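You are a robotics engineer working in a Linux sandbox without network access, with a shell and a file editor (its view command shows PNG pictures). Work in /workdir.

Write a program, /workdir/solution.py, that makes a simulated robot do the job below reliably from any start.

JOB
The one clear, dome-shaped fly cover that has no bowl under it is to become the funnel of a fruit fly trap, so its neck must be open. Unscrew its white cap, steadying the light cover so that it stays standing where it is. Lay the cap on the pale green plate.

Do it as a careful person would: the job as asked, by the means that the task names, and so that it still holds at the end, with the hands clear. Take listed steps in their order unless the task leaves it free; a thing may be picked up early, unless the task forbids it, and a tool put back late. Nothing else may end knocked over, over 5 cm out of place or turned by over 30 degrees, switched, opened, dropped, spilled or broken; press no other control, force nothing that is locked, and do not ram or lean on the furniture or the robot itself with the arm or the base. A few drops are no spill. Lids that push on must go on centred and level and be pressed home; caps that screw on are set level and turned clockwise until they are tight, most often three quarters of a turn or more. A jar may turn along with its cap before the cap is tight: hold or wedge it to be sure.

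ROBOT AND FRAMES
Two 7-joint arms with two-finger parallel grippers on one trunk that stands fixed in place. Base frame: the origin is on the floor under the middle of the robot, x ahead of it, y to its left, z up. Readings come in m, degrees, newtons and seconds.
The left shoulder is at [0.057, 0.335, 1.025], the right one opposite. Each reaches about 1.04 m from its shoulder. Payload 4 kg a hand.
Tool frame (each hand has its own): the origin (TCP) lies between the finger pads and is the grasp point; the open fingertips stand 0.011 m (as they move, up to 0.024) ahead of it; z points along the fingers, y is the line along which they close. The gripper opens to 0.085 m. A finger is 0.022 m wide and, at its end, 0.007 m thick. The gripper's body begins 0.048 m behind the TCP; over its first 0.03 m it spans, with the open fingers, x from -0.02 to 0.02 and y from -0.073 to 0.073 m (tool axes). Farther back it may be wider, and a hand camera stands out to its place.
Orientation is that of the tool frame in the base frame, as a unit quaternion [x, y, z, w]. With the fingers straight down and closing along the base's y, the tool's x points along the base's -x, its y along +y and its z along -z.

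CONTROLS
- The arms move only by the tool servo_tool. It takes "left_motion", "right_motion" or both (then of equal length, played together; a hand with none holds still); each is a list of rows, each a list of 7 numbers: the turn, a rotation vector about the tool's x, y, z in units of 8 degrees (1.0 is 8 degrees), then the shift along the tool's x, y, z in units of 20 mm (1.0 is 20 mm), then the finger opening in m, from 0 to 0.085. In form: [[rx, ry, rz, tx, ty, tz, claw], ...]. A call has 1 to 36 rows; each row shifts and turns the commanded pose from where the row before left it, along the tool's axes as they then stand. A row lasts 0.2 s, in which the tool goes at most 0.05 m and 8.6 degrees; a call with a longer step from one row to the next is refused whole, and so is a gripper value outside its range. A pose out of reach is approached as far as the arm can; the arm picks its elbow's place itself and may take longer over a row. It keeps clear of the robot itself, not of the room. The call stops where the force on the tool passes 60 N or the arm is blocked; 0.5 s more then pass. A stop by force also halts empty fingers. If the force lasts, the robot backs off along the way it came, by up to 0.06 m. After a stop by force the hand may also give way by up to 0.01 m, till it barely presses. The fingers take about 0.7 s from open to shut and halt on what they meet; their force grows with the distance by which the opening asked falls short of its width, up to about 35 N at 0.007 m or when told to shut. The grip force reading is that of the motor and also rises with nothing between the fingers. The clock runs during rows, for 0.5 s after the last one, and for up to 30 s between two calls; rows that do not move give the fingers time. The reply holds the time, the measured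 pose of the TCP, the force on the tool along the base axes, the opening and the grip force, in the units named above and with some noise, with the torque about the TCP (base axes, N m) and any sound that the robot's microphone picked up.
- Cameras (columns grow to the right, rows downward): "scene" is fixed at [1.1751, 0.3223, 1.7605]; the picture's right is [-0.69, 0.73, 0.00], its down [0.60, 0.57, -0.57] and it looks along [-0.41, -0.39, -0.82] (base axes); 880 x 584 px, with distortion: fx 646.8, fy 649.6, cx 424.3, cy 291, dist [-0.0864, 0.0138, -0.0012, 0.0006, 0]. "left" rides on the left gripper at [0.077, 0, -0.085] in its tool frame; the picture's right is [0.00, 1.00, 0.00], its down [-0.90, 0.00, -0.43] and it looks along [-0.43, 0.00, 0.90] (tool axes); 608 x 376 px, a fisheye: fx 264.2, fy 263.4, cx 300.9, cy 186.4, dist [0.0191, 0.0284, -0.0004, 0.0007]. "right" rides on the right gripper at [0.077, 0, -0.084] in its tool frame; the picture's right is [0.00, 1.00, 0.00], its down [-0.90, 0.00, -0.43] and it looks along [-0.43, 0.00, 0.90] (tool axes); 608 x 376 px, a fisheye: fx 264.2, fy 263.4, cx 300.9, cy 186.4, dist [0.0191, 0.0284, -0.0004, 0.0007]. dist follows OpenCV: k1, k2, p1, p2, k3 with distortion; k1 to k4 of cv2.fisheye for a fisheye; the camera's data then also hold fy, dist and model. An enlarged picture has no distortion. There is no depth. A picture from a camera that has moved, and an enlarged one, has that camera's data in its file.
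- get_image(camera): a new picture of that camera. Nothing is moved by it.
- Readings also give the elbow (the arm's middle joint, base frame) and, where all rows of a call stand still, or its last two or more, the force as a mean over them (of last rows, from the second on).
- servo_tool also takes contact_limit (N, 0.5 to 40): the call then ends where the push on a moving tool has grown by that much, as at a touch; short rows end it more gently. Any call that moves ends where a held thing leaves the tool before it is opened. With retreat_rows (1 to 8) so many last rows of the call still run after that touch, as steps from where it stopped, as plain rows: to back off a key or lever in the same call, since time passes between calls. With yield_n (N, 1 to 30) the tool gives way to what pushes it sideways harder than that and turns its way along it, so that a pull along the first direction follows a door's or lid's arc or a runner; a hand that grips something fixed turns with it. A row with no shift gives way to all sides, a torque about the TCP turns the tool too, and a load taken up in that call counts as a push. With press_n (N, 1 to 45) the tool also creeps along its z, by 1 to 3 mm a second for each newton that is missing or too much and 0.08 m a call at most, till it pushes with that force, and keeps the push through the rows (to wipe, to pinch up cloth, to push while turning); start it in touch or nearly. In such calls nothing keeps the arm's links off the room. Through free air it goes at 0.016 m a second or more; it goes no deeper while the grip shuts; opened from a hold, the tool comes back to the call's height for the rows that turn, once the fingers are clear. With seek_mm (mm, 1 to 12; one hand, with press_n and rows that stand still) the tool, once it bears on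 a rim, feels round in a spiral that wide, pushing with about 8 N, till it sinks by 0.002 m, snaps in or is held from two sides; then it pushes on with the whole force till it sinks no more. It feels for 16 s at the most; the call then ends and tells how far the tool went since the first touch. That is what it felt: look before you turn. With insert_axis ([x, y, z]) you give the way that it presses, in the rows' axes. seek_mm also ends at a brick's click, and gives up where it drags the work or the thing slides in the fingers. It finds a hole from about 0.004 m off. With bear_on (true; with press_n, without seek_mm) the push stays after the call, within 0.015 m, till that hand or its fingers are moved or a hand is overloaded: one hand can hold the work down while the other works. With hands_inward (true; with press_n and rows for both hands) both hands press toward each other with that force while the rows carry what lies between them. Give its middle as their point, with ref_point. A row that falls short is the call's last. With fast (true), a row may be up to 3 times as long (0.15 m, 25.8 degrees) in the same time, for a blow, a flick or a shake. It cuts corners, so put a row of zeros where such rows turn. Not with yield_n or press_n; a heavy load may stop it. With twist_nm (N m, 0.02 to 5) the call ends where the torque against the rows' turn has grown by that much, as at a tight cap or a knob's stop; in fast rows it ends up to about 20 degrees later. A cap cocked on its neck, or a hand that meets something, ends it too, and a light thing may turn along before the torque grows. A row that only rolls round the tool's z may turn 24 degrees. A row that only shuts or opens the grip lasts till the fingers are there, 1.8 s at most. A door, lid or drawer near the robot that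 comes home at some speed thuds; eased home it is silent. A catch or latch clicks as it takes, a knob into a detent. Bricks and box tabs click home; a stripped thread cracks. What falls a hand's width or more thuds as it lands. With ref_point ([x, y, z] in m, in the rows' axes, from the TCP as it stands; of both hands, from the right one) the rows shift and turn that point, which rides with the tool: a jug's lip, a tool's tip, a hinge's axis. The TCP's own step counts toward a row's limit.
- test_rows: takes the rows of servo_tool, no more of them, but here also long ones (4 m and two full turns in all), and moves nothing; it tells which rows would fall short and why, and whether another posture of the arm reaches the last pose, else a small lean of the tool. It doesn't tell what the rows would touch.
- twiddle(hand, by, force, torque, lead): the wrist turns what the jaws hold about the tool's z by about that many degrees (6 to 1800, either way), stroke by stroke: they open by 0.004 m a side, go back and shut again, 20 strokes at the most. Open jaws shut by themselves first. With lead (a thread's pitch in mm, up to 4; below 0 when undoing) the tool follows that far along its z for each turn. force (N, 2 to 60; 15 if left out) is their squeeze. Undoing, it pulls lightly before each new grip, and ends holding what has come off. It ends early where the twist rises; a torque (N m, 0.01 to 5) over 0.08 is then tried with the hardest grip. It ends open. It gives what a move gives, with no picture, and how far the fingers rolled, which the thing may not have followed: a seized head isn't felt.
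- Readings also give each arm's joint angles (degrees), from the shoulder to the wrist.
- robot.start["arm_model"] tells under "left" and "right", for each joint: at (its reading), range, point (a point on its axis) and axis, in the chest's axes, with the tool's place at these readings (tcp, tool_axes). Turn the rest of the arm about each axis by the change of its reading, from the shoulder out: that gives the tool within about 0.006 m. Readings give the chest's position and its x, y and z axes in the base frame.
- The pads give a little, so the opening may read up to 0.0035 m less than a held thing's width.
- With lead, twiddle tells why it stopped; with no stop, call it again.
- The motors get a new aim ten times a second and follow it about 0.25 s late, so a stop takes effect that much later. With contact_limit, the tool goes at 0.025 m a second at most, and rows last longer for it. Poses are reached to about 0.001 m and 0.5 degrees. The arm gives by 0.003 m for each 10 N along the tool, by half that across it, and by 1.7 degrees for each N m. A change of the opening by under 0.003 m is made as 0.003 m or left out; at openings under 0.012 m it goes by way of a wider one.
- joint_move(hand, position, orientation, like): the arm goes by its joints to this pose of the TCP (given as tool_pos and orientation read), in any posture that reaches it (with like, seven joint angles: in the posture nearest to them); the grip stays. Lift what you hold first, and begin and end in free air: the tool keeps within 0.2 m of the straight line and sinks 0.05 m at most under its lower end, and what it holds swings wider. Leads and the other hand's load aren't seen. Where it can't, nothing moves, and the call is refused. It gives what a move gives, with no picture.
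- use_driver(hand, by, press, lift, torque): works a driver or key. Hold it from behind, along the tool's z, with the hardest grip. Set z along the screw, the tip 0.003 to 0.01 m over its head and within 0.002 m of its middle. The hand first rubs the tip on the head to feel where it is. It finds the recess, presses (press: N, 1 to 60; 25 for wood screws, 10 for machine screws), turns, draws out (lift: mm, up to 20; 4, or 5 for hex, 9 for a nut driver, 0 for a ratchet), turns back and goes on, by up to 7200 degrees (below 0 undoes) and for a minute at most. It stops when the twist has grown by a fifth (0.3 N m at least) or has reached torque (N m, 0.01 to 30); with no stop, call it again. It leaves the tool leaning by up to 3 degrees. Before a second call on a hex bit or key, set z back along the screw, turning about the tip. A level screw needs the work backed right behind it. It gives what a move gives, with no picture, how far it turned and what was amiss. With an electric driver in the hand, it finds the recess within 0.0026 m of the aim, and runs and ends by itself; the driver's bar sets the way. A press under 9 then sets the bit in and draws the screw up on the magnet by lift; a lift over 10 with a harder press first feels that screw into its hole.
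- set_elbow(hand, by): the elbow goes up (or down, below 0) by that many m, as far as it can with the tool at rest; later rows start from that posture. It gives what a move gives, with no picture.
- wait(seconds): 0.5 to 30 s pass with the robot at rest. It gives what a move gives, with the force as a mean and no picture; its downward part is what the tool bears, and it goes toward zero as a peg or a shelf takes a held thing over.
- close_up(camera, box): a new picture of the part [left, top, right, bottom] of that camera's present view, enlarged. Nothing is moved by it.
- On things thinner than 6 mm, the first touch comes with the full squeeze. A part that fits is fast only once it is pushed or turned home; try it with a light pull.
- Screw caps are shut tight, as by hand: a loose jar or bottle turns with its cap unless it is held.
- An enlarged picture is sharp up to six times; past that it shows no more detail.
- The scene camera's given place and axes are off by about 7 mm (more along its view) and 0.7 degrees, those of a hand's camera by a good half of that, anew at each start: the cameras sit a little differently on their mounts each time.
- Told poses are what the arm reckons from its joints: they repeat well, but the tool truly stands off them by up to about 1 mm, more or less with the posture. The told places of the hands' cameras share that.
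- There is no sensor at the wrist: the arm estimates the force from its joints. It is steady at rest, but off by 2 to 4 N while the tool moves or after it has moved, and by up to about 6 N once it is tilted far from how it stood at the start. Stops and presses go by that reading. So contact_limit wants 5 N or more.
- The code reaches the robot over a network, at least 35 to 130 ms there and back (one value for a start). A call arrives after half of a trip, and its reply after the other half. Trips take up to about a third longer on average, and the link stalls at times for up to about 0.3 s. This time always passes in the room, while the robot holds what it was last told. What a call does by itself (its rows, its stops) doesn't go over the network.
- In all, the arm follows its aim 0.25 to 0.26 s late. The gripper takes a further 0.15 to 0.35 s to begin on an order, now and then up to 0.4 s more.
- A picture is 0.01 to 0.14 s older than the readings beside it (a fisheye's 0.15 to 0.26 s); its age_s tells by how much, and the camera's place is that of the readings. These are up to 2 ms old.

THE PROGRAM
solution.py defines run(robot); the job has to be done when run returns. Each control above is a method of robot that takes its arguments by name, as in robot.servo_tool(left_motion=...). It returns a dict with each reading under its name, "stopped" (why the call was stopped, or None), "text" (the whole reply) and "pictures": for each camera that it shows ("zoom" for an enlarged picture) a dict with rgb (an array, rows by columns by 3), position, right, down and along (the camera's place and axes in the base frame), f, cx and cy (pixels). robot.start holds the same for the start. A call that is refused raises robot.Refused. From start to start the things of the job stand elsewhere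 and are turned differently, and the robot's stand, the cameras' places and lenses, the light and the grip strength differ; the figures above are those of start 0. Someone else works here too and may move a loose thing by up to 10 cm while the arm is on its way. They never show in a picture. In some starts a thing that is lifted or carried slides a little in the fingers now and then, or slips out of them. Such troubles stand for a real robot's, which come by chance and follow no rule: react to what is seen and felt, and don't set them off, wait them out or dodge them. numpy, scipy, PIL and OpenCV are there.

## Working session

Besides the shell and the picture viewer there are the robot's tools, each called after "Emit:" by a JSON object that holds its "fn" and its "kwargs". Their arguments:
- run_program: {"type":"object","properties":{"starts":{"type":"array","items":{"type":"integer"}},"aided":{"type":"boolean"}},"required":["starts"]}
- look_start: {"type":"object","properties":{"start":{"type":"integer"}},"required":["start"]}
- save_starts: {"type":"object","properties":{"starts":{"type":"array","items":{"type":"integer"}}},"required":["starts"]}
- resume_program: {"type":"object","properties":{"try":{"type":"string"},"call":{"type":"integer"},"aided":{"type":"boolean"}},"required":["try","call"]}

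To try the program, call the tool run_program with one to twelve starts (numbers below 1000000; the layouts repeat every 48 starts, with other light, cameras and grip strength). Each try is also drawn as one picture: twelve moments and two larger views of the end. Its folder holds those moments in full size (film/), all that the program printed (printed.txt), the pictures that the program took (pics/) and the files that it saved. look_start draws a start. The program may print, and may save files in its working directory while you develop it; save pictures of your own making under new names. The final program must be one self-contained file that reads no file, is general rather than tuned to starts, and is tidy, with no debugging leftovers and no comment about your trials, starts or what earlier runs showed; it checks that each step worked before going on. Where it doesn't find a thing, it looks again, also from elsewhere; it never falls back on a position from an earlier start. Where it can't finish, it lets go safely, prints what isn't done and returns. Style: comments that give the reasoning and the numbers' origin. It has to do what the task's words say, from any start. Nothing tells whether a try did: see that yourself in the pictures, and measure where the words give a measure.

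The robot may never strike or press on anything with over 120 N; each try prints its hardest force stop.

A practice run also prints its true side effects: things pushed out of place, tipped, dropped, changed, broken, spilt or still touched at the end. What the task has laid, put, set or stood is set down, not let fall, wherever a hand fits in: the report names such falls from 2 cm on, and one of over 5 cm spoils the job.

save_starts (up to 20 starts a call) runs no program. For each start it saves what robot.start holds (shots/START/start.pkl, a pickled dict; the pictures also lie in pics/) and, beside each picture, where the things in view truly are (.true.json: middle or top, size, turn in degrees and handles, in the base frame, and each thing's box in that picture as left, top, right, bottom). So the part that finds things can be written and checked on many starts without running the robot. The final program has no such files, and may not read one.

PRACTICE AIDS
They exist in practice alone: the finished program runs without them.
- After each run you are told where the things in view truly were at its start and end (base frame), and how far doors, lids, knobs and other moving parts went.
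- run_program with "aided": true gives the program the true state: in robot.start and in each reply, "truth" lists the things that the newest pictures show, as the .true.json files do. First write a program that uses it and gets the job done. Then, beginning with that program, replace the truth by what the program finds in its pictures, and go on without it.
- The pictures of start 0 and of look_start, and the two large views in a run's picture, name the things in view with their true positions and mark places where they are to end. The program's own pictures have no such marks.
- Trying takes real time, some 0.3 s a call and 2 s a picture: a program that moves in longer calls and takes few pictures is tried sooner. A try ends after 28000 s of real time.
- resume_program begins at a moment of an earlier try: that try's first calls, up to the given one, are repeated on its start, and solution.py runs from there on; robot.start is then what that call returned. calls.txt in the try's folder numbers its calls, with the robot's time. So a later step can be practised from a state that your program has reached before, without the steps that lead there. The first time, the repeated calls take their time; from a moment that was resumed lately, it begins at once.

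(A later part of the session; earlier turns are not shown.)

```bash
cd /workdir && cat src/c_plan.py src/d_motion.py
```

```text
# ---------------------------------------------------------------- planning

def loop_grip(top, yaw, hand, spot, azimuth):
    """Pinch of the loop with the tube 9 mm inside the tips.

    The pads lie in the loop's plane, else they would tilt the cover. The camera goes
    on the hand's own side, away from the other hand.
    """
    normal = unit(UP - LOOP_SLOPE * heading(yaw))
    z = unit(heading(azimuth) - (heading(azimuth) @ normal) / normal[2] * UP)
    y = -SIDE[hand] * normal
    return loop_points(top, yaw, spot) - (fingertip(0) - 0.009) * z, np.column_stack([np.cross(y, z), y, z])


def loop_way(grip):
    """From over the cap's height down beside the cover, then level to the loop."""
    return [backed(grip, 0.05, 0.12), backed(grip, 0.05), backed(grip, 0.025), grip]


def cap_grip(top, azimuth, dip, jut=0.0):
    """Pose that takes the cap by its sides; by jut the cap stands farther out of the fingers.

    The tips' lower corners end 2 mm over the cap's lower edge: they miss the fixed ring
    below it, and the cap can be set down. The flatter the hand, the farther they go past
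    the cap's axis, which keeps 12 mm or more of its height between the pads.
    """
    axes = facing(azimuth, dip)
    corner = top + (0.002 - CAP_H) * UP + (0.0003 * (45 - dip) - jut) * heading(azimuth)
    return corner + 0.011 * axes[:, 0] - fingertip(2 * CAP_R) * axes[:, 2], axes


def cap_way(grip):
    """Down past the cap, with a halt where the camera sees all of its top between the fingers."""
    return [backed(grip, 0.05, 0.06), backed(grip, 0.01, 0.03), grip]


def within_reach(arm, pose):
    """The pose, shifted level along its fingers' azimuth by the least that brings it in reach."""
    ahead = heading(azimuth_of(pose[1][:, 2]))
    for shift in sorted(np.arange(-0.2, 0.21, 0.01), key=abs):
        if arm.slack((pose[0] + shift * ahead, pose[1])) > 0.006:
            return pose[0] + shift * ahead, pose[1]
    return pose


def nearer_hand(arms, point):
    return min(HANDS, key=lambda hand: np.linalg.norm(arms[hand].shoulder - point))


def longest_run(flags):
    labels, count = ndimage.label(flags)
    if not count:
        return np.array([], int)
    return np.flatnonzero(labels == 1 + np.argmax(np.bincount(labels)[1:]))


def loop_grips(arm, hand, top, yaw):
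    """All grips on the loop that are in reach and clear of the dome, best first."""
    shape, tube, found = hand_shape(LOOP_OPEN), loop_points(top, yaw, loop_line(40)), []
    spots = [(u, side * v) for u, v in LOOP_SPOTS for side in (1, -1)]
    for swing in range(-15, 71, 5):     # outward from the line from the shoulder
        azimuth = arm.bearing(top) - SIDE[hand] * swing
        for spot in spots:
            way = loop_way(loop_grip(top, yaw, hand, spot, azimuth))
            slack = min(arm.slack(pose) for pose in way)
            x, _, z = ((tube - way[-1][0]) @ way[-1][1]).T
            if slack < 0.003 or np.any((np.abs(x) < 0.024) & (z < -0.008)):   # tube among the links
                continue
            room = gap_to_dome(np.vstack([placed(shape, pose) for pose in way[1:]]), top)
            if room > 0.002:
                # A wide swing takes the wrist toward the rest of the laid table, an inward
                # one toward the other arm; a far spot has the longest lever on the twist.
                merit = (4000 * min(room, 0.007) + 1000 * min(slack, 0.012) + 500 * np.hypot(*spot)
                         - 0.6 * max(swing - 35, -swing, 0))
                found.append(SimpleNamespace(merit=merit, spot=spot, azimuth=azimuth,
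                                             balls=placed(shape, way[-1])))
    return sorted(found, key=lambda grip: -grip.merit)


def plan_hands(arms, top, yaw, plate):
    """Choose who holds the loop and how, and the turning hand's dip and stroke; None if no way."""
    shape, best = hand_shape(CAP_OPEN), None
    for holder, turner in (HANDS, HANDS[::-1]):
        arm = arms[turner]
        azimuths = arm.bearing(top) + np.arange(-44, 45, 4)
        grips = loop_grips(arms[holder], holder, top, yaw)[:30]
        for dip in (FLAT_DIP, 32, 40, 50, 60):
            poses = [cap_grip(top, azimuth, dip) for azimuth in azimuths]
            sweep = [placed(shape, p) if min(arm.slack(p), arm.slack(backed(p, 0.04, 0.04))) > 0.004
                     else None for p in poses]
            # A grip that reaches the plate spares setting the cap down on the way. Else the hand
            # far from the plate should turn, for it finds free table on its own side.
            direct = 25 if can_lay(arms, turner, dip, plate) else -15 * (turner == nearer_hand(arms, plate))
            for grip in grips:
                gaps = np.array([-1 if balls is None else gap(balls, grip.balls) for balls in sweep])
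                run = longest_run(gaps > 0.007)
                while len(run) > 14:    # 52 degrees do; drop the end that is tighter or farther out
                    ends = [min(gaps[i], 0.02) - 1e-4 * abs(i - len(gaps) // 2) for i in run[[0, -1]]]
                    run = run[1:] if ends[0] < ends[1] else run[:-1]
                if len(run) < 6:
                    continue
                first, last = azimuths[run[[0, -1]]]
                merit = (grip.merit + min(last - first, 36) + 0.2 * (last - first)
                         + 1500 * min(gaps[run].min(), 0.015) + 0.1 * dip + direct)
                if best is None or merit > best.merit:
                    best = SimpleNamespace(merit=merit, holder=holder, turner=turner, spot=grip.spot,
                                           azimuth=grip.azimuth, dip=dip, first=first, last=last)
    return best


def laying_pose(arm, dip, jut, plate, swing=0):
    """Pose that lays the held cap as near to the plate's middle as the arm reaches, and how near.

    It keeps 2 cm short of the middle, so that the box under the wrist stays outside the rim.
    Up on the rim there is room to flatten the hand, which gains 7 mm of reach.
    """
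    azimuth, shape = arm.bearing(plate) + swing, hand_shape(2 * CAP_R)
    p, axes = cap_grip(CAP_H * UP, 0.0, dip, jut)
    foot = -p @ axes        # the middle of the cap's underside, in the tool frame
    for off in np.arange(0.02, PLATE_R - 0.004, 0.002):
        tilt = np.interp(off, (WELL_R - CAP_R, WELL_R), (0, 8))
        rest = plate_surface(min(off + CAP_R, PLATE_R)) + CAP_R * np.sin(np.radians(tilt))
        axes = facing(azimuth, dip - tilt)
        pose = plate - off * heading(azimuth) + rest * UP - axes @ foot, axes
        pose = backed(pose, up=max(0, 0.001 - gap_to_plate(placed(shape, pose), plate)))
        if arm.slack(pose) > 0.001:
            return pose, off
    return None, np.inf


def laying_place(arm, dip, jut, plate, top):
    """A laying pose that is swung aside till the wrist clears the cover."""
    for swing in sorted(range(-50, 51, 10), key=abs):
        pose = laying_pose(arm, dip, jut, plate, swing)[0]
        if pose and gap_to_column(placed(hand_shape(PICK_OPEN), pose), top) > 0.015:
            return pose
    raise Trouble("the plate is out of reach")


def jut_for(arm, dip, plate):
    """Only a plate at the very end of the reach is worth a grip with the pads' ends."""
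    return float(np.clip(laying_pose(arm, dip, 0, plate)[1] - (PLATE_R - CAP_R), 0, 0.009))


def can_lay(arms, hand, dip, plate):
    """Whether this grip gets the cap into the plate's well, or is the best that there is.

    The hand that is farther from the plate would have to cross the other.
    """
    return hand == nearer_hand(arms, plate) and (
        dip == FLAT_DIP or laying_pose(arms[hand], dip, 0, plate)[1] < WELL_R - CAP_R - 0.01)


def carrying_way(arm, start, goal, top):
    """To over the goal. The cap keeps 2 cm over the plate's rim, but over the cover while it is near it."""
    shape, twist = hand_shape(2 * CAP_R), Rotation.from_matrix(goal[1] @ start[1].T).as_rotvec(degrees=True)

    def passing(share, z):
        p = at_height(start[0] + share * (goal[0] - start[0]), z)
        return within_reach(arm, (p, turn(twist, share) @ start[1]))

    shares = np.linspace(0, 1, int(level_distance(start[0], goal[0]) / 0.03) + 2)
    under_tcp = 0.023       # how far the cap's underside hangs below the TCP
    height = max(top[2] - COVER_H + PLATE_H + 0.02 + under_tcp, goal[0][2] + 0.016)
    low = [passing(share, height) for share in shares]
    near = ndimage.binary_dilation([gap_to_column(placed(shape, pose), top) < 0.014 for pose in low])
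    return [passing(share, top[2] + 0.04) if high else pose
            for share, pose, high in zip(shares, low, near)] + low[-1:]


def nudging_way(arm, plate, cap, top):
    """Poses in which the shut fingertips pass 4 mm over the rim and push the cap off it into the well."""
    toward, axes = unit(at_height(plate - cap, 0)), facing(arm.bearing(cap), 18)
    corner = at_height(cap, plate[2] + PLATE_H + 0.004) + 0.011 * axes[:, 0] - fingertip(0) * axes[:, 2]
    end = level_distance(plate, cap) - WELL_R + 0.005
    way = [(corner + along * toward, axes) for along in np.arange(-CAP_R - 0.02, end, 0.003)]
    if arm.slack(way[0]) < 0.005 or gap_to_column(placed(hand_shape(PICK_OPEN), way[0]), top) < 0.02:
        raise Trouble("there is no room to push the cap off the plate's rim")
    return [pose for pose in way if arm.slack(pose) > 0.0005]


def table_grip(arm, cap, dip, top, plate, jut=0.0, other=None):
    """Grip on a cap on the table, swung aside till it clears cover, plate and other hand; or None."""
    shape = hand_shape(PICK_OPEN)
    for swing in sorted(range(-60, 61, 10), key=abs):
        grip = cap_grip(cap, arm.bearing(cap) + swing, dip, jut)
        way = cap_way(grip) + [backed(grip, 0.05, 0.12), backed(grip, 0, 0.18)]
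        balls = np.vstack([placed(shape, pose) for pose in way])
        if (min(arm.slack(pose) for pose in way) > 0.004 and gap_to_column(balls, top) > 0.015
                and gap_to_plate(balls, plate) > -0.002 and (other is None or gap(balls, other) > 0.02)):
            return grip
    return None


def plan_pick(arms, cap, top, plate):
    """Hand and dip that take the cap off the table: the flattest grip of the hand nearer the plate first."""
    for hand in sorted(HANDS, key=lambda hand: hand != nearer_hand(arms, plate)):
        for dip in (FLAT_DIP, 40, 60, 80):
            if table_grip(arms[hand], cap, dip, top, plate):
                return hand, dip
    raise Trouble("no hand gets at the cap where it lies")


def resting_spots(arms, giver, dip, start, top, plate, other=None):
    """Places beside the cover where the giver can leave the cap and a flat grip can take it.

    Gives (place, the giver's pose). The line through cover and plate runs along the
    table, so places near it come first.
    """
    along, shape = azimuth_of(top - plate), hand_shape(2 * CAP_R)
    for aside in (0, 180, -15, 15, 165, 195, -30, 30, 150, 210, -50, 50):
        for distance in (0.15, 0.18, 0.22):
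            spot = at_height(top + distance * heading(along + aside), plate[2] + CAP_H)
            leave = table_grip(arms[giver], spot, dip, top, plate, other=other)
            if (leave and level_distance(spot, plate) > PLATE_R + 0.08
                    and table_grip(arms[nearer_hand(arms, plate)], spot, FLAT_DIP, top, plate)
                    and (other is None or all(gap(placed(shape, pose), other) > 0.007
                                              for pose in carrying_way(arms[giver], start, leave, top)))):
                yield spot, leave


# ---------------------------------------------------------------- motion

class Rig:
    """The robot, its last readings, and the pose and opening that each hand was last told."""

    def __init__(self, robot):
        self.robot, self.now = robot, dict(robot.start)
        self.arms = {hand: Arm(robot.start, hand) for hand in HANDS}
        self.told = {hand: self.pose(hand) for hand in HANDS}
        self.opening = {hand: 0.085 for hand in HANDS}

    def pose(self, hand):
        return (np.array(self.now[hand + "_tool_pos"]),
                Rotation.from_quat(self.now[hand + "_orientation"]).as_matrix())

    def width(self, hand):
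        return self.now[hand + "_width"]

    def servo(self, hand, rows, **stops):
        """Play rows, 36 a call; False if they were stopped or fell short."""
        for i in range(0, len(rows), 36):
            reply = self.robot.servo_tool(**{hand + "_motion": np.array(rows[i:i + 36]).tolist()}, **stops)
            self.now.update(reply)
            if reply["stopped"] or "out of reach" in reply["text"]:
                self.told[hand] = self.pose(hand)
                return False
        return True

    def move(self, hand, *poses, step=0.035, **stops):
        """Go through the poses in straight lines; False if the hand did not get there."""
        rows, (p, axes) = [], self.told[hand]
        for goal, goal_axes in poses:
            twist = Rotation.from_matrix(axes.T @ goal_axes).as_rotvec(degrees=True)
            count = int(max(np.linalg.norm(goal - p) / step, np.linalg.norm(twist) / 8)) + 1
            for _ in range(count):      # a row counts in 8 degrees and in 20 mm
                rows.append([*twist / count / 8, *axes.T @ (goal - p) / count / 0.02, self.opening[hand]])
                axes = axes @ turn(twist / count, 1)
            p = goal
        self.told[hand] = poses[-1]
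        return self.servo(hand, rows, **stops)

    def go(self, hand, *poses, **how):
        """A move that has to arrive."""
        if not self.move(hand, *poses, **how):
            raise Trouble(f"the {hand} hand fell short or was stopped")

    def feel(self, hand, *poses):
        """A slow move toward things, which ends at a push well over the force reading's error of 4 N."""
        self.go(hand, *poses, step=0.015, contact_limit=10)

    def grip(self, hand, opening):
        """Drive the fingers to an opening."""
        self.opening[hand] = opening
        self.servo(hand, [[0, 0, 0, 0, 0, 0, opening]])

    def holds(self, hand, radius):
        """Whether the shut fingers have halted on a thing of that radius; the pads give up to 3.5 mm."""
        return self.opening[hand] in (0, CAP_SHUT) and abs(self.width(hand) - 2 * radius) < 0.004

    def settle(self, hand):
        """Let a free hand come to rest, and count its next move from where it then is."""
        self.now.update(self.robot.wait(seconds=0.5))
        self.told[hand] = self.pose(hand)

    def swing(self, hand, pose, angles=None, halvings=2):
        """Go by the joints, through free air, into a posture that leaves every joint room."""
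        arm = self.arms[hand]
        angles = arm.posture(pose) if angles is None else angles
        try:
            self.now.update(self.robot.joint_move(
                hand=hand, position=pose[0].tolist(), like=angles.tolist(),
                orientation=Rotation.from_matrix(pose[1]).as_quat().tolist()))
        except self.robot.Refused:
            if not halvings:
                raise
            # A way that bulges too far as a whole goes in two halves, which meet on the straight line.
            halfway = (angles + self.now[hand + "_joint angles"]) / 2
            via = (pose[0] + self.pose(hand)[0]) / 2, arm.forward(halfway)[1]
            self.swing(hand, within_reach(arm, via), halfway, halvings - 1)
            self.swing(hand, pose, angles, halvings - 1)
        self.told[hand] = self.pose(hand)
        if self.now["stopped"]:
            raise Trouble(f"the {hand} arm was stopped")
```

```bash
cd /workdir && cat src/e_job.py; cat dev/trace.py; cat dev/mont.py
```

```text
# ---------------------------------------------------------------- the job

# Where the left hand looks from, as (place, dip); the right one mirrors it. At the first,
# where it also waits, it is ahead of its shoulder and 0.4 m over the table.
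LOOKOUTS = (((0.55, 0.33, 1.15), 30), ((0.62, 0.20, 1.22), 45), ((0.66, 0.45, 1.25), 35))
# Near views of the cap as (outward swing, dip, roll): far enough apart to fix it to 1 mm.
NEAR_VIEWS = ((15, 30, 60), (15, 30, -60), (5, 60, 0))
WORKSPACE = np.array([0.7, 0.0]), 0.75      # middle and radius of all that the arms reach
ROUNDS = 12                                 # four do where nothing comes between


class Job:
    def __init__(self, robot):
        self.rig = Rig(robot)
        self.arms, self.eyes = self.rig.arms, Eyes(self.rig)
        self.table = USUAL_TABLE
        self.top = self.yaw = self.plate = None     # the top of the shut cap, the loop's azimuth
        self.views = []
        self.holder = self.carrier = None           # hands on the loop and on the loose cap
        self.turned = self.nudges = 0
        self.undone = "the cap is still on the cover"

    def step(self):
        """See how things stand, and do what comes next."""
        self.look_round()
        if self.find_cover().shut:
            self.undone = "the cap is still on the cover"
            self.measure_cover()
            self.look_round()
            self.find_plate()
            self.open_cover()
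            return
        self.undone = "the cap is off, but it is not seen on the plate"
        self.find_plate()
        cap = self.cap_on_plate(nearer_hand(self.arms, self.plate))
        if cap is None:
            self.fetch_cap()
            return
        # In the well it lies flat; 7 mm more allow for the picture's error and the well's soft edge.
        limit = PLATE_R - CAP_R if self.nudges else WELL_R - CAP_R + 0.007
        if level_distance(cap, self.plate) < limit:
            self.undone = None
        else:
            self.undone = "the cap is off, but it lies on the plate's rim"
            self.nudge(cap)

    # -- looking

    def look_round(self, lookout=0):
        for hand in HANDS:
            self.stand_by(hand, lookout)
        # Views from other lookouts add up; the scene camera counts once.
        self.views = [pic for pic in self.views if lookout and pic["camera"] != "scene"]
        self.views += [self.eyes.picture(camera) for camera in CAMERAS]

    def search(self, name, least, *finders):
        """What the pictures agree on with that score, from other lookouts if need be."""
        for lookout in range(len(LOOKOUTS)):
            if lookout:
                self.look_round(lookout)
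            best, score = max((agreed([find for pic in self.views for find in finder(pic)]) for finder in finders),
                              key=lambda result: result[1])
            if score >= least:
                return best
        raise Trouble(f"{name} is not in sight")

    def find_cover(self):
        middle, span = WORKSPACE
        if self.turned:     # it is known by now; someone may have moved it by 10 cm
            middle, span = self.top, 0.15
        middle = at_height(middle, self.table + COVER_H)
        finders = [lambda pic: filter(is_empty, covers_in(pic, middle, span, shut=True))]
        if self.turned:
            finders.append(lambda pic: covers_in(pic, middle, span, shut=False))
        cover = self.search("the empty cover", 1.8, *finders)       # one view gives 1.9 at the most
        self.top = cover.place
        return cover

    def find_plate(self):
        middle, span = WORKSPACE
        self.plate = self.search("the plate", 1.3, lambda pic: plates_in(pic, at_height(middle, self.table), span)).place

    def measure_cover(self):
        """Look at the cap from near with both hands: this gives its place, the loop's and the table's height."""
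        rig, sights = self.rig, []
        for hand in HANDS:
            arm, seen = self.arms[hand], []
            for view in (None, *NEAR_VIEWS):
                if view:
                    swing, dip, roll = view
                    axes = facing(arm.bearing(self.top) - swing * SIDE[hand], dip, roll * SIDE[hand])
                    # From 0.19 m the fingers stay over the cap's height, wherever the cover is moved.
                    pose = within_reach(arm, backed((self.top, axes), 0.19))
                    (rig.swing if view is NEAR_VIEWS[0] else rig.move)(hand, pose)
                seen += covers_in(self.eyes.picture(hand, self.top, 0.12), self.top, 0.05, shut=True)[:1]
            self.stand_by(hand)
            if len(seen) < 2:
                raise Trouble("the cover is not where it was")
            self.eyes.white[hand] = np.median([sight.white for sight in seen], axis=0)
            sights += seen
        self.top = self.eyes.calibrate(sights) - self.rise()
        if not self.turned:     # later on, the cap's rise is only reckoned
            self.table = self.top[2] - COVER_H
        self.yaw = float(np.argmax(ndimage.gaussian_filter1d(sum(sight.loop for sight in sights), 1.5, mode="wrap")))

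    def rise(self, more=0.0):
        return THREAD_RISE * min((self.turned + more) / THREAD_TURN, 1) * UP

    def cap_on_cover(self, hand, span):
        """Where a hand's camera has the shut cap's top, if the cap is within the span of its place."""
        top = self.top + self.rise()
        caps = rings(self.eyes.picture(hand, top, 0.06), top, span, CAP_R, 0.5)
        return caps[0].place - self.rise() if caps else None

    def check_cover(self, *hands):
        """The fingers have 6 mm of play, and a light cover gives way unfelt: so look before each approach."""
        for hand in hands:
            top = self.cap_on_cover(hand, 0.015)
            if top is not None and level_distance(top, self.top) < 0.005:
                return
        raise Trouble("the cover is not where it was")

    def see_plate(self, hand):
        """Find the plate anew from near, in case it has been moved."""
        plates = plates_in(self.eyes.picture(hand, self.plate, 0.22), self.plate, 0.13)
        if not plates:
            raise Trouble("the plate is not where it was")
        self.plate = plates[0].place
        return plates[0]

    def cap_on_plate(self, hand):
        plate = self.see_plate(hand)
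        # Glare on the plate has the cap's hue, but is brighter than the cap gets.
        caps = caps_in(plate.pic, self.plate + (WELL_H + CAP_H) * UP, PLATE_R, plate.brightness + 0.15)
        return caps[0].place if caps else None

    def free_spot(self, hand, dip, start, other=None):
        """Pose that leaves the cap on bare table beside the cover, or None."""
        for spot, pose in resting_spots(self.arms, hand, dip, start, self.top, self.plate, other):
            around = circle(spot - CAP_H * UP, np.linspace(0.01, 0.05, 5))
            if any(is_wood(pic, around).mean() > 0.98 for pic in self.views if pic["camera"] in HANDS):
                return pose
        return None

    # -- coming and going

    def stand_by(self, hand, lookout=0):
        place, dip = LOOKOUTS[lookout]
        pose = np.multiply(place, (1, SIDE[hand], 1)), facing(0.0, dip)
        if np.linalg.norm(self.rig.pose(hand)[0] - pose[0]) > 0.005:
            self.rig.swing(hand, pose)

    def over(self, hand, pose):
        """The pose raised to where a move by the joints, which may sag 5 cm, passes over the cover."""
        p = at_height(pose[0], max(pose[0][2], self.table + COVER_H + 0.13))
        return within_reach(self.arms[hand], (p, pose[1]))

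    def come_to(self, hand, pose, opening):
        self.rig.swing(hand, self.over(hand, pose))
        self.rig.opening[hand] = opening
        self.rig.feel(hand, within_reach(self.arms[hand], pose))

    def clear_hands(self):
        """Let go of everything and withdraw; the hand on the loop steadies the cover till last."""
        rig = self.rig
        for hand in sorted(HANDS, key=lambda hand: hand == self.holder):
            if hand == self.carrier and rig.holds(hand, CAP_R):
                p, axes = rig.told[hand]
                self.set_down(hand, (at_height(p, self.table + CAP_H), axes))
            if rig.told[hand][0][2] < self.table + COVER_H + 0.1:
                rig.grip(hand, LOOP_OPEN if hand == self.holder else max(rig.opening[hand], CAP_OPEN))
                # Fingers leave the loop level, and a cap upward, so as not to scrape the plate.
                up = 0.03 * (hand != self.holder)
                out = within_reach(self.arms[hand], backed(rig.told[hand], 0.05, up))
                rig.move(hand, backed(rig.told[hand], up=up), out, self.over(hand, out), step=0.025)
            self.stand_by(hand)
        self.holder = self.carrier = None

    # -- taking the cap off

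    def take_cap(self, hand):
        self.rig.grip(hand, CAP_SHUT)
        if not self.rig.holds(hand, CAP_R):
            raise Trouble("the cap is not between the fingers")

    def open_cover(self):
        plan = plan_hands(self.arms, self.top, self.yaw, self.plate)
        if plan is None:
            self.turn_cover()
            return
        hand, dip = plan.turner, plan.dip
        hold = loop_grip(self.top, self.yaw, plan.holder, plan.spot, plan.azimuth)
        neck = cap_grip(self.top + 0.03 * UP, (plan.first + plan.last) / 2, dip)
        spare = self.free_spot(hand, dip, neck, placed(hand_shape(2 * LOOP_R), hold))
        direct = can_lay(self.arms, hand, dip, self.plate)
        if not (direct or spare):
            raise Trouble("there is no free place for the cap")
        jut = jut_for(self.arms[hand], dip, self.plate) if direct else 0.0
        self.hold_loop(plan, hold)
        self.unscrew(plan, jut)
        self.undone = "the cap is off, but it is not on the plate"
        self.put_away(hand, dip, jut, spare)

    def turn_cover(self):
        """Where the loop points to no place that a hand reaches, turn the cover on its spot, by its cap."""
        rig, hand = self.rig, nearer_hand(self.arms, self.top)
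        for angle in sorted([*range(-24, 25, 3), -45, 45, -70, 70], key=abs):
            if angle and plan_hands(self.arms, self.top, self.yaw + angle, self.plate):
                break
        else:
            raise Trouble("the cover stands where the two hands don't get at it")
        angle = np.sign(angle) * min(abs(angle) + 2, 24)        # the loop's azimuth is seen to 2 degrees
        middle = self.arms[hand].bearing(self.top)
        self.reach_round_cap(hand, middle - angle / 2, FLAT_DIP)
        self.take_cap(hand)
        rig.go(hand, *[cap_grip(self.top + self.rise(), middle + share * angle, FLAT_DIP)
                       for share in (-0.25, 0, 0.25, 0.5)])

    def hold_loop(self, plan, hold):
        rig, hand, way = self.rig, plan.holder, loop_way(hold)
        self.holder = hand
        for other in HANDS:
            self.stand_by(other)
        self.come_to(hand, way[0], LOOP_OPEN)
        for poses in (way[1:2], way[2:]):
            self.check_cover(plan.turner, hand)
            rig.feel(hand, *poses)
        rig.grip(hand, 0)
        self.check_hold()

    def check_hold(self):
        if not self.rig.holds(self.holder, LOOP_R):
            raise Trouble("the loop is not between the fingers")

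    def reach_round_cap(self, hand, azimuth, dip):
        self.come_to(hand, cap_way(cap_grip(self.top, azimuth, dip))[0], CAP_OPEN)
        top = self.cap_on_cover(hand, 0.012)
        if top is None:
            raise Trouble("the cover is not where it was")
        self.top = top
        self.rig.feel(hand, *cap_way(cap_grip(top + self.rise(), azimuth, dip))[1:])

    def unscrew(self, plan, jut):
        """Turn the cap counter-clockwise in strokes, round its own axis, till it comes off.

        The twist that frees a tight cap may swing the cover some mm round its pinched loop.
        So each stroke takes the cap where it is seen, and ends with it back in its old place.
        """
        rig, hand, home = self.rig, plan.turner, self.top
        azimuth = middle = (plan.first + plan.last) / 2

        def arc(start, end, shift, out):
            return [cap_grip(self.top + self.rise() + share * shift, start + share * (end - start), plan.dip, out)
                    for share in np.linspace(0, 1, int(abs(end - start) / 7) + 2)[1:]]

        self.reach_round_cap(hand, middle, plan.dip)
        goal = max(THREAD_TURN + 40, self.turned)       # 40 degrees for what the pads slip
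        limit = goal + 360
        while self.turned < limit:
            last = self.turned + middle - plan.first >= goal
            rig.go(hand, *arc(azimuth, plan.first, 0, jut * last))
            self.take_cap(hand)
            azimuth = middle if last else plan.last
            shift = home - self.top + self.rise(azimuth - plan.first) - self.rise()
            stroke = arc(plan.first, azimuth, shift, jut * last)
            self.turned += azimuth - plan.first
            self.top = home
            rig.go(hand, *stroke)
            self.check_hold()
            if last:
                if self.lift_off(hand):
                    return
                goal = self.turned + 90
            rig.grip(hand, CAP_OPEN)
            top = self.cap_on_cover(hand, 0.012)
            if top is not None:
                self.top = top
        raise Trouble("the cap doesn't come off")

    def lift_off(self, hand):
        """Lift the cap if it is free. One that still threads keeps the two hands together,
        which their heights show far better than their forces, as a stretched arm pulls weakly."""
        rig, seat = self.rig, self.rig.told[hand]

        def apart():
            return rig.pose(hand)[0][2] - rig.pose(self.holder)[0][2]

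        before = apart()
        for height in (0.01, 0.03):
            rig.move(hand, backed(seat, up=height), step=0.003)
            if not rig.holds(hand, CAP_R):
                raise Trouble("the cap has slipped out of the fingers")
            # The loop gives up to 3 mm in its pinch; a free cap that drags on the neck lags as much.
            if apart() - before < 0.6 * height or not rig.holds(self.holder, LOOP_R):
                rig.go(hand, seat, step=0.003)
                self.check_hold()
                return False
        self.carrier = hand
        return True

    # -- putting the cap down

    def carry(self, hand, goal):
        arrived = self.rig.move(hand, *carrying_way(self.arms[hand], self.rig.told[hand], goal, self.top))
        if not self.rig.holds(hand, CAP_R):
            raise Trouble("the cap has slipped out of the fingers")
        if not arrived:
            raise Trouble(f"the {hand} hand fell short or was stopped")

    def set_down(self, hand, pose):
        """Lower to a touch, or to 2 mm over the pose: a push on the plate's rim would tip it."""
        self.rig.move(hand, backed(pose, up=0.014), step=0.015, contact_limit=10)
        self.rig.move(hand, backed(pose, up=0.002), step=0.003, contact_limit=6)
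        self.rig.grip(hand, CAP_OPEN)
        self.carrier = None

    def bring_over_plate(self, hand, dip, jut):
        """Carry the cap to the plate till a look from there finds the plate under it; returns the pose to lay it."""
        for _ in range(3):
            expected = self.plate
            self.carry(hand, laying_place(self.arms[hand], dip, jut, expected, self.top))
            self.see_plate(hand)
            if level_distance(self.plate, expected) < 0.015:
                return laying_place(self.arms[hand], dip, jut, self.plate, self.top)
        raise Trouble("the plate doesn't stay in its place")

    def put_away(self, hand, dip, jut, spare):
        """Lay the cap on the plate, or on the table for another grip and another look."""
        if can_lay(self.arms, hand, dip, self.plate):
            try:
                self.set_down(hand, self.bring_over_plate(hand, dip, jut))
                return
            except Trouble as trouble:
                if not (spare and self.rig.holds(hand, CAP_R)):
                    raise
                print(f"The cap goes on the table first: {trouble}.")
        self.carry(hand, spare)
        self.set_down(hand, spare)

    def fetch_cap(self):
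        """Take the cap off the table, where it was left or has fallen."""
        rig, middle = self.rig, at_height((self.top + self.plate) / 2, self.table + CAP_H)
        # Two views must agree, for in one the neck or another cover's cap may pass for it.
        cap = self.search("the cap", 2.1, lambda pic: caps_in(pic, middle, 0.55)).place
        hand, dip = plan_pick(self.arms, cap, self.top, self.plate)
        arm = self.arms[hand]
        grip = table_grip(arm, cap, dip, self.top, self.plate)
        direct = can_lay(self.arms, hand, dip, self.plate)
        spare = grip if direct else self.free_spot(hand, dip, grip)
        if spare is None:
            raise Trouble("there is no free place for the cap")
        jut = jut_for(arm, dip, self.plate) if direct else 0.0
        for other in HANDS:     # the idle hand makes room where the cap lies on its side
            self.stand_by(other, 2 if other != hand and cap[1] * SIDE[other] > 0.15 else 0)
        self.come_to(hand, cap_way(grip)[0], PICK_OPEN)
        caps = caps_in(self.eyes.picture(hand, cap, 0.09), cap, 0.03)
        grip = caps and table_grip(arm, caps[0].place, dip, self.top, self.plate, jut)
        if not grip:
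            raise Trouble("the cap is not where it was")
        rig.feel(hand, *cap_way(grip)[1:])
        self.take_cap(hand)
        self.carrier = hand
        self.put_away(hand, dip, jut, spare)

    def nudge(self, cap):
        """The arm doesn't reach into a far plate's well, so the fingertips push the cap down its slope."""
        rig, hand = self.rig, nearer_hand(self.arms, self.plate)
        self.nudges += 1
        self.come_to(hand, backed(nudging_way(self.arms[hand], self.plate, cap, self.top)[0], 0.04, 0.05), PICK_OPEN)
        cap = self.cap_on_plate(hand)
        if cap is None:
            raise Trouble("the cap is not where it was")
        way = nudging_way(self.arms[hand], self.plate, cap, self.top)
        rig.grip(hand, 0)
        rig.feel(hand, way[0])
        rig.move(hand, *way[1:], step=0.005)
        rig.move(hand, backed(way[0], 0.02, 0.01), step=0.02)


def run(robot):
    job = Job(robot)
    for _ in range(ROUNDS):
        for action in (job.step, job.clear_hands):
            try:
                action()
            except (Trouble, robot.Refused) as trouble:
                print(f"Trouble: {trouble}.")
        if job.undone is None:
            print("Done: the cover stands with its neck open, and its cap lies on the plate.")
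            return
    print(f"Not done: {job.undone}.")


import builtins, traceback, pickle
np.set_printoptions(precision=4, suppress=True, linewidth=200)
_out = None
def _log(*a):
    global _out
    _out = _out or open('trace.txt', 'w')
    builtins.print(*a, file=_out, flush=True)
def print(*a):
    builtins.print(*a); _log('!!', *a)
Rig.force = lambda s, h: np.array(s.now[h + '_wrist_force'])
_servo, _swing = Rig.servo, Rig.swing
def _brief(s, h):
    p, R = s.pose(h); tp, tR = s.told[h]
    g = gap(*[placed(hand_shape(min(.085, max(0, s.width(k)))), s.pose(k)) for k in HANDS])
    return 't%.0f %s p%s e%s %.1f F%s w%.4f q%s gap%.0f' % (s.now['time_s'], h[0], np.round(p, 3), np.round((p - tp) * 1e3, 1), np.degrees(Rotation.from_matrix(R @ tR.T).magnitude()), np.round(s.force(h), 1), s.width(h), np.round(s.now[h + '_joint angles']).astype(int), g * 1e3)
def _servo2(s, h, rows, **kw):
    ok = _servo(s, h, rows, **kw)
    o = HANDS[h == 'left']
    x = [l for l in s.now['text'].split('\n') if not l.startswith(('left_', 'right_', 'chest', 'time_s', 'left joints', 'right joints', 'stopped'))]
    _log('mv' if len(rows) > 1 else 'gr', _brief(s, h), 'oF', np.round(s.force(o), 1), 'oz %.4f' % s.pose(o)[0][2], s.now['stopped'] or '', x if any(x) else '', '' if ok else 'SHORT')
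    return ok
def _swing2(s, h, pose, *a):
    _swing(s, h, pose, *a); _log('jm', _brief(s, h), 'half' if a else '')
Rig.servo, Rig.swing = _servo2, _swing2
TRUE = {}
class _Robot:
    def __init__(s, r): s.r = r
    def __getattr__(s, k):
        f = getattr(s.r, k)
        if k not in ('get_image', 'close_up'): return f
        def g(**kw):
            rep = f(**kw); t = rep.get('truth')
            if t:
                if isinstance(t, dict): t = t.get('things', sum([v if isinstance(v, list) else v.get('things', []) for v in t.values() if not isinstance(v, float)], []))
                TRUE.update({x['name'][-5:].strip(): x for x in t if x['name'].startswith(('dip bowl cover', 'green side'))})
            return rep
        return g
def _wrap(cls, name):
    f = getattr(cls, name)
    def g(s, *a, **k):
        try:
            r = f(s, *a, **k)
        finally:
            x = ''
            if TRUE: x = ' TRUE ' + ' '.join('%s%s y%s t%s' % (n, t['centre'], t.get('yaw'), t.get('tilt')) for n, t in TRUE.items())
        _log('##', name, np.round(r, 4) if isinstance(r, np.ndarray) else 'sc %.2f' % r.score if hasattr(r, 'score') else '' if r is None else r, 'top', s.top, 'yaw', s.yaw, 'plate', s.plate, 'turned %.0f' % s.turned, x)
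        return r
    setattr(cls, name, g)
for _n in ('find_cover', 'find_plate', 'measure_cover', 'cap_on_cover', 'see_plate', 'cap_on_plate', 'lift_off'):
    _wrap(Job, _n)
_agreed, _plan, _lsq = agreed, plan_hands, least_squares
def agreed(finds):
    r = _agreed(finds); _log('   agreed %.2f' % r[1], *['%s %.2f %s' % (f.pic['camera'][0], f.score, f.place.round(3)) for f in finds]); return r
def plan_hands(*a):
    r = _plan(*a); _log('   plan', r and {k: (round(float(v)) if isinstance(v, float) else v) for k, v in vars(r).items()}); return r
def least_squares(f, x0, **k):
    r = _lsq(f, x0, **k)
    if len(x0) == 16: _log('   calib', r.x, np.linalg.norm(r.fun[:-13].reshape(-1, 4)[:, :3], axis=1).round(1), r.fun[:-13].reshape(-1, 4)[:, 3].round(1))
    return r
_run = run
def run(robot):
    try:
        _run(_Robot(robot))
    except Exception:
        print(traceback.format_exc()[-600:])
import sys,cv2,numpy as np
out,cols,w=sys.argv[1],int(sys.argv[2]),int(sys.argv[3])
ims=[]
for f in sys.argv[4:]:
    im=cv2.imread(f); h=int(w*.64); s=min(w/im.shape[1],h/im.shape[0]); im=cv2.resize(im,None,fx=s,fy=s,interpolation=cv2.INTER_AREA if s<1 else cv2.INTER_CUBIC)
    im=(255*(im/255.)**.8).astype(np.uint8)
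    c=np.zeros((h,w,3),np.uint8); c[:im.shape[0],:im.shape[1]]=im[:h,:w]
    cv2.putText(c,'/'.join([f.split('/')[1][-12:],f.split('/')[-1][:-4]]),(4,14),0,.45,(0,255,255),1); ims.append(c)
while len(ims)%cols: ims.append(ims[0]*0)
cv2.imwrite(out,np.vstack([np.hstack(ims[i:i+cols]) for i in range(0,len(ims),cols)]))
```

```bash
cd /workdir && ls runs/024_start1097 runs/024_start1097/film; grep -n -E '^(##|!!|   plan)' runs/023_start1089/trace.txt | cut -c1-170 | head -30; echo; grep -n -E '^(##|!!|   plan)' runs/024_start1097/trace.txt | grep -v cap_on_cover | cut -c1-170; echo; grep -n -E '^(##|!!|   plan)' runs/024_start1099/trace.txt | grep -v cap_on_cover | cut -c1-170
```

```text
runs/024_start1097:
calls.txt
film
film.png
pics
printed.txt
solution.py
trace.txt

runs/024_start1097/film:
00_0s.png
01_16s.png
02_33s.png
03_52s.png
04_70s.png
05_90s.png
06_102s.png
07_122s.png
08_144s.png
09_170s.png
10_201s.png
11_229s.png
4:## find_cover sc 1.26 top [0.8134 0.0048 0.9   ] yaw None plate None turned 0 
14:## measure_cover  top [0.8133 0.0044 0.8996] yaw 313.0 plate None turned 0 
16:## find_plate  top [0.8133 0.0044 0.8996] yaw 313.0 plate [ 1.047  -0.17    0.7496] turned 0 
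17:   plan {'merit': 149, 'holder': 'right', 'turner': 'left', 'spot': (0.068, -0.008), 'azimuth': 39, 'dip': 60, 'first': -63, 'last': -11}
20:## cap_on_cover [0.8135 0.0041 0.8996] top [0.8133 0.0044 0.8996] yaw 313.0 plate [ 1.047  -0.17    0.7496] turned 0 
22:## cap_on_cover  top [0.8133 0.0044 0.8996] yaw 313.0 plate [ 1.047  -0.17    0.7496] turned 0 
23:## cap_on_cover  top [0.8133 0.0044 0.8996] yaw 313.0 plate [ 1.047  -0.17    0.7496] turned 0 
24:!! Trouble: the cover is not where it was.
29:## find_cover sc 1.76 top [0.8138 0.0048 0.8996] yaw 313.0 plate [ 1.047  -0.17    0.7496] turned 0 
39:## measure_cover  top [0.8132 0.0042 0.8996] yaw 313.0 plate [ 1.047  -0.17    0.7496] turned 0 
41:## find_plate  top [0.8132 0.0042 0.8996] yaw 313.0 plate [ 1.0473 -0.1693  0.7496] turned 0 
42:   plan {'merit': 149, 'holder': 'right', 'turner': 'left', 'spot': (0.068, -0.008), 'azimuth': 39, 'dip': 60, 'first': -63, 'last': -11}
45:## cap_on_cover [0.8148 0.0038 0.8996] top [0.8132 0.0042 0.8996] yaw 313.0 plate [ 1.0473 -0.1693  0.7496] turned 0 
47:## cap_on_cover [0.8145 0.004  0.8996] top [0.8132 0.0042 0.8996] yaw 313.0 plate [ 1.0473 -0.1693  0.7496] turned 0 
52:## cap_on_cover [0.8126 0.0053 0.8996] top [0.8132 0.0042 0.8996] yaw 313.0 plate [ 1.0473 -0.1693  0.7496] turned 0 
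58:## cap_on_cover [0.8133 0.0051 0.8996] top [0.8132 0.0042 0.8996] yaw 313.0 plate [ 1.0473 -0.1693  0.7496] turned 52 
63:## cap_on_cover [0.8135 0.0051 0.8996] top [0.8132 0.0042 0.8996] yaw 313.0 plate [ 1.0473 -0.1693  0.7496] turned 104 
68:## cap_on_cover [0.8136 0.0053 0.8996] top [0.8132 0.0042 0.8996] yaw 313.0 plate [ 1.0473 -0.1693  0.7496] turned 156 
73:## cap_on_cover [0.8135 0.0051 0.8996] top [0.8132 0.0042 0.8996] yaw 313.0 plate [ 1.0473 -0.1693  0.7496] turned 208 
78:## cap_on_cover [0.8138 0.005  0.8996] top [0.8132 0.0042 0.8996] yaw 313.0 plate [ 1.0473 -0.1693  0.7496] turned 260 
83:## cap_on_cover [0.8139 0.0051 0.8996] top [0.8132 0.0042 0.8996] yaw 313.0 plate [ 1.0473 -0.1693  0.7496] turned 312 
89:## lift_off True top [0.8132 0.0042 0.8996] yaw 313.0 plate [ 1.0473 -0.1693  0.7496] turned 338 
102:## find_cover sc 1.34 top [0.8168 0.0034 0.8996] yaw 313.0 plate [ 1.0473 -0.1693  0.7496] turned 338 
104:## find_plate  top [0.8168 0.0034 0.8996] yaw 313.0 plate [ 1.0466 -0.1698  0.7496] turned 338 
105:## see_plate sc 1.95 top [0.8168 0.0034 0.8996] yaw 313.0 plate [ 1.0447 -0.1712  0.7496] turned 338 
106:## cap_on_plate  top [0.8168 0.0034 0.8996] yaw 313.0 plate [ 1.0447 -0.1712  0.7496] turned 338 
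113:## see_plate sc 1.13 top [0.8168 0.0034 0.8996] yaw 313.0 plate [ 1.0458 -0.1713  0.7496] turned 338 
122:## find_cover sc 1.59 top [0.8176 0.0112 0.8996] yaw 313.0 plate [ 1.0458 -0.1713  0.7496] turned 338 
124:## find_plate  top [0.8176 0.0112 0.8996] yaw 313.0 plate [ 1.0465 -0.1697  0.7496] turned 338 
125:## see_plate sc 1.95 top [0.8176 0.0112 0.8996] yaw 313.0 plate [ 1.0449 -0.1712  0.7496] turned 338 

4:## find_cover sc 1.42 top [ 0.8349 -0.0531  0.9   ] yaw None plate None turned 0 
14:## measure_cover  top [ 0.822  -0.0583  0.903 ] yaw 25.0 plate None turned 0 
16:## find_plate  top [ 0.822  -0.0583  0.903 ] yaw 25.0 plate [ 1.0966 -0.2731  0.753 ] turned 0 
17:   plan {'merit': 171, 'holder': 'left', 'turner': 'right', 'spot': (0.068, 0.008), 'azimuth': -62, 'dip': 24, 'first': -8, 'last': 44}
64:## lift_off False top [ 0.822  -0.0583  0.903 ] yaw 25.0 plate [ 1.0966 -0.2731  0.753 ] turned 338 
82:## lift_off True top [ 0.822  -0.0583  0.903 ] yaw 25.0 plate [ 1.0966 -0.2731  0.753 ] turned 468 
84:## see_plate sc 1.09 top [ 0.822  -0.0583  0.903 ] yaw 25.0 plate [ 1.0883 -0.2779  0.753 ] turned 468 
96:## find_cover sc 1.50 top [ 0.8273 -0.0551  0.903 ] yaw 25.0 plate [ 1.0883 -0.2779  0.753 ] turned 468 
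98:## find_plate  top [ 0.8273 -0.0551  0.903 ] yaw 25.0 plate [ 1.0969 -0.274   0.753 ] turned 468 
99:## see_plate sc 1.94 top [ 0.8273 -0.0551  0.903 ] yaw 25.0 plate [ 1.094  -0.2758  0.753 ] turned 468 
100:## cap_on_plate [ 1.0761 -0.2764  0.774 ] top [ 0.8273 -0.0551  0.903 ] yaw 25.0 plate [ 1.094  -0.2758  0.753 ] turned 468 
101:!! Done: the cover stands with its neck open, and its cap lies on the plate.

4:## find_cover sc 1.74 top [0.7919 0.1063 0.9   ] yaw None plate None turned 0 
14:## measure_cover  top [0.7837 0.1094 0.9   ] yaw 232.0 plate None turned 0 
16:## find_plate  top [0.7837 0.1094 0.9   ] yaw 232.0 plate [ 1.164 -0.276  0.75 ] turned 0 
17:   plan {'merit': 149, 'holder': 'right', 'turner': 'left', 'spot': (0.068, -0.008), 'azimuth': 31, 'dip': 60, 'first': -25, 'last': 27}
64:## lift_off True top [0.7837 0.1094 0.9   ] yaw 232.0 plate [ 1.164 -0.276  0.75 ] turned 338 
77:## find_cover sc 1.66 top [0.7861 0.1083 0.9   ] yaw 232.0 plate [ 1.164 -0.276  0.75 ] turned 338 
79:## find_plate  top [0.7861 0.1083 0.9   ] yaw 232.0 plate [ 1.1643 -0.2755  0.75  ] turned 338 
80:## see_plate sc 1.86 top [0.7861 0.1083 0.9   ] yaw 232.0 plate [ 1.1615 -0.2772  0.75  ] turned 338 
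81:## cap_on_plate  top [0.7861 0.1083 0.9   ] yaw 232.0 plate [ 1.1615 -0.2772  0.75  ] turned 338 
89:!! Trouble: the cap has slipped out of the fingers.
96:## find_cover sc 1.64 top [0.7861 0.1083 0.9   ] yaw 232.0 plate [ 1.1615 -0.2772  0.75  ] turned 338 
98:## find_plate  top [0.7861 0.1083 0.9   ] yaw 232.0 plate [ 1.1639 -0.2759  0.75  ] turned 338 
99:## see_plate sc 1.86 top [0.7861 0.1083 0.9   ] yaw 232.0 plate [ 1.1611 -0.2775  0.75  ] turned 338 
100:## cap_on_plate  top [0.7861 0.1083 0.9   ] yaw 232.0 plate [ 1.1611 -0.2775  0.75  ] turned 338 
107:!! Trouble: the cap has slipped out of the fingers.
113:## find_cover sc 1.64 top [0.7861 0.1083 0.9   ] yaw 232.0 plate [ 1.1611 -0.2775  0.75  ] turned 338 
115:## find_plate  top [0.7861 0.1083 0.9   ] yaw 232.0 plate [ 1.1649 -0.2757  0.75  ] turned 338 
116:## see_plate sc 1.86 top [0.7861 0.1083 0.9   ] yaw 232.0 plate [ 1.1621 -0.2773  0.75  ] turned 338 
117:## cap_on_plate  top [0.7861 0.1083 0.9   ] yaw 232.0 plate [ 1.1621 -0.2773  0.75  ] turned 338 
124:## see_plate sc 1.49 top [0.7861 0.1083 0.9   ] yaw 232.0 plate [ 1.1608 -0.2751  0.75  ] turned 338 
133:## find_cover sc 1.66 top [0.786  0.1084 0.9   ] yaw 232.0 plate [ 1.1608 -0.2751  0.75  ] turned 338 
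135:## find_plate  top [0.786  0.1084 0.9   ] yaw 232.0 plate [ 1.1635 -0.2759  0.75  ] turned 338 
136:## see_plate sc 1.76 top [0.786  0.1084 0.9   ] yaw 232.0 plate [ 1.1611 -0.2776  0.75  ] turned 338 
137:## cap_on_plate [ 1.0939 -0.2808  0.771 ] top [0.786  0.1084 0.9   ] yaw 232.0 plate [ 1.1611 -0.2776  0.75  ] turned 338 
140:## see_plate sc 1.78 top [0.786  0.1084 0.9   ] yaw 232.0 plate [ 1.16   -0.2756  0.75  ] turned 338 
141:## cap_on_plate [ 1.0913 -0.2787  0.771 ] top [0.786  0.1084 0.9   ] yaw 232.0 plate [ 1.16   -0.2756  0.75  ] turned 338 
151:## find_cover sc 1.65 top [0.786  0.1083 0.9   ] yaw 232.0 plate [ 1.16   -0.2756  0.75  ] turned 338 
153:## find_plate  top [0.786  0.1083 0.9   ] yaw 232.0 plate [ 1.1626 -0.2757  0.75  ] turned 338 
154:## see_plate sc 1.80 top [0.786  0.1083 0.9   ] yaw 232.0 plate [ 1.161  -0.2775  0.75  ] turned 338 
155:## cap_on_plate [ 1.1177 -0.2774  0.771 ] top [0.786  0.1083 0.9   ] yaw 232.0 plate [ 1.161  -0.2775  0.75  ] turned 338 
156:!! Done: the cover stands with its neck open, and its cap lies on the plate.
```

```bash
cd /workdir && for b in 022 023 024; do fs=""; for d in runs/${b}_start*; do f=$(ls $d/pics/*_zoom.png | tail -1); fs="$fs $f"; done; python dev/mont.py /tmp/m$b.png 4 400 $fs; done; ls -la /tmp/m02*.png
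```

```text
-rw-r--r-- 1 agent agent 1210115 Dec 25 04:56 /tmp/m022.png
-rw-r--r-- 1 agent agent 1213869 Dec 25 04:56 /tmp/m023.png
-rw-r--r-- 1 agent agent 1189129 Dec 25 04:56 /tmp/m024.png
```

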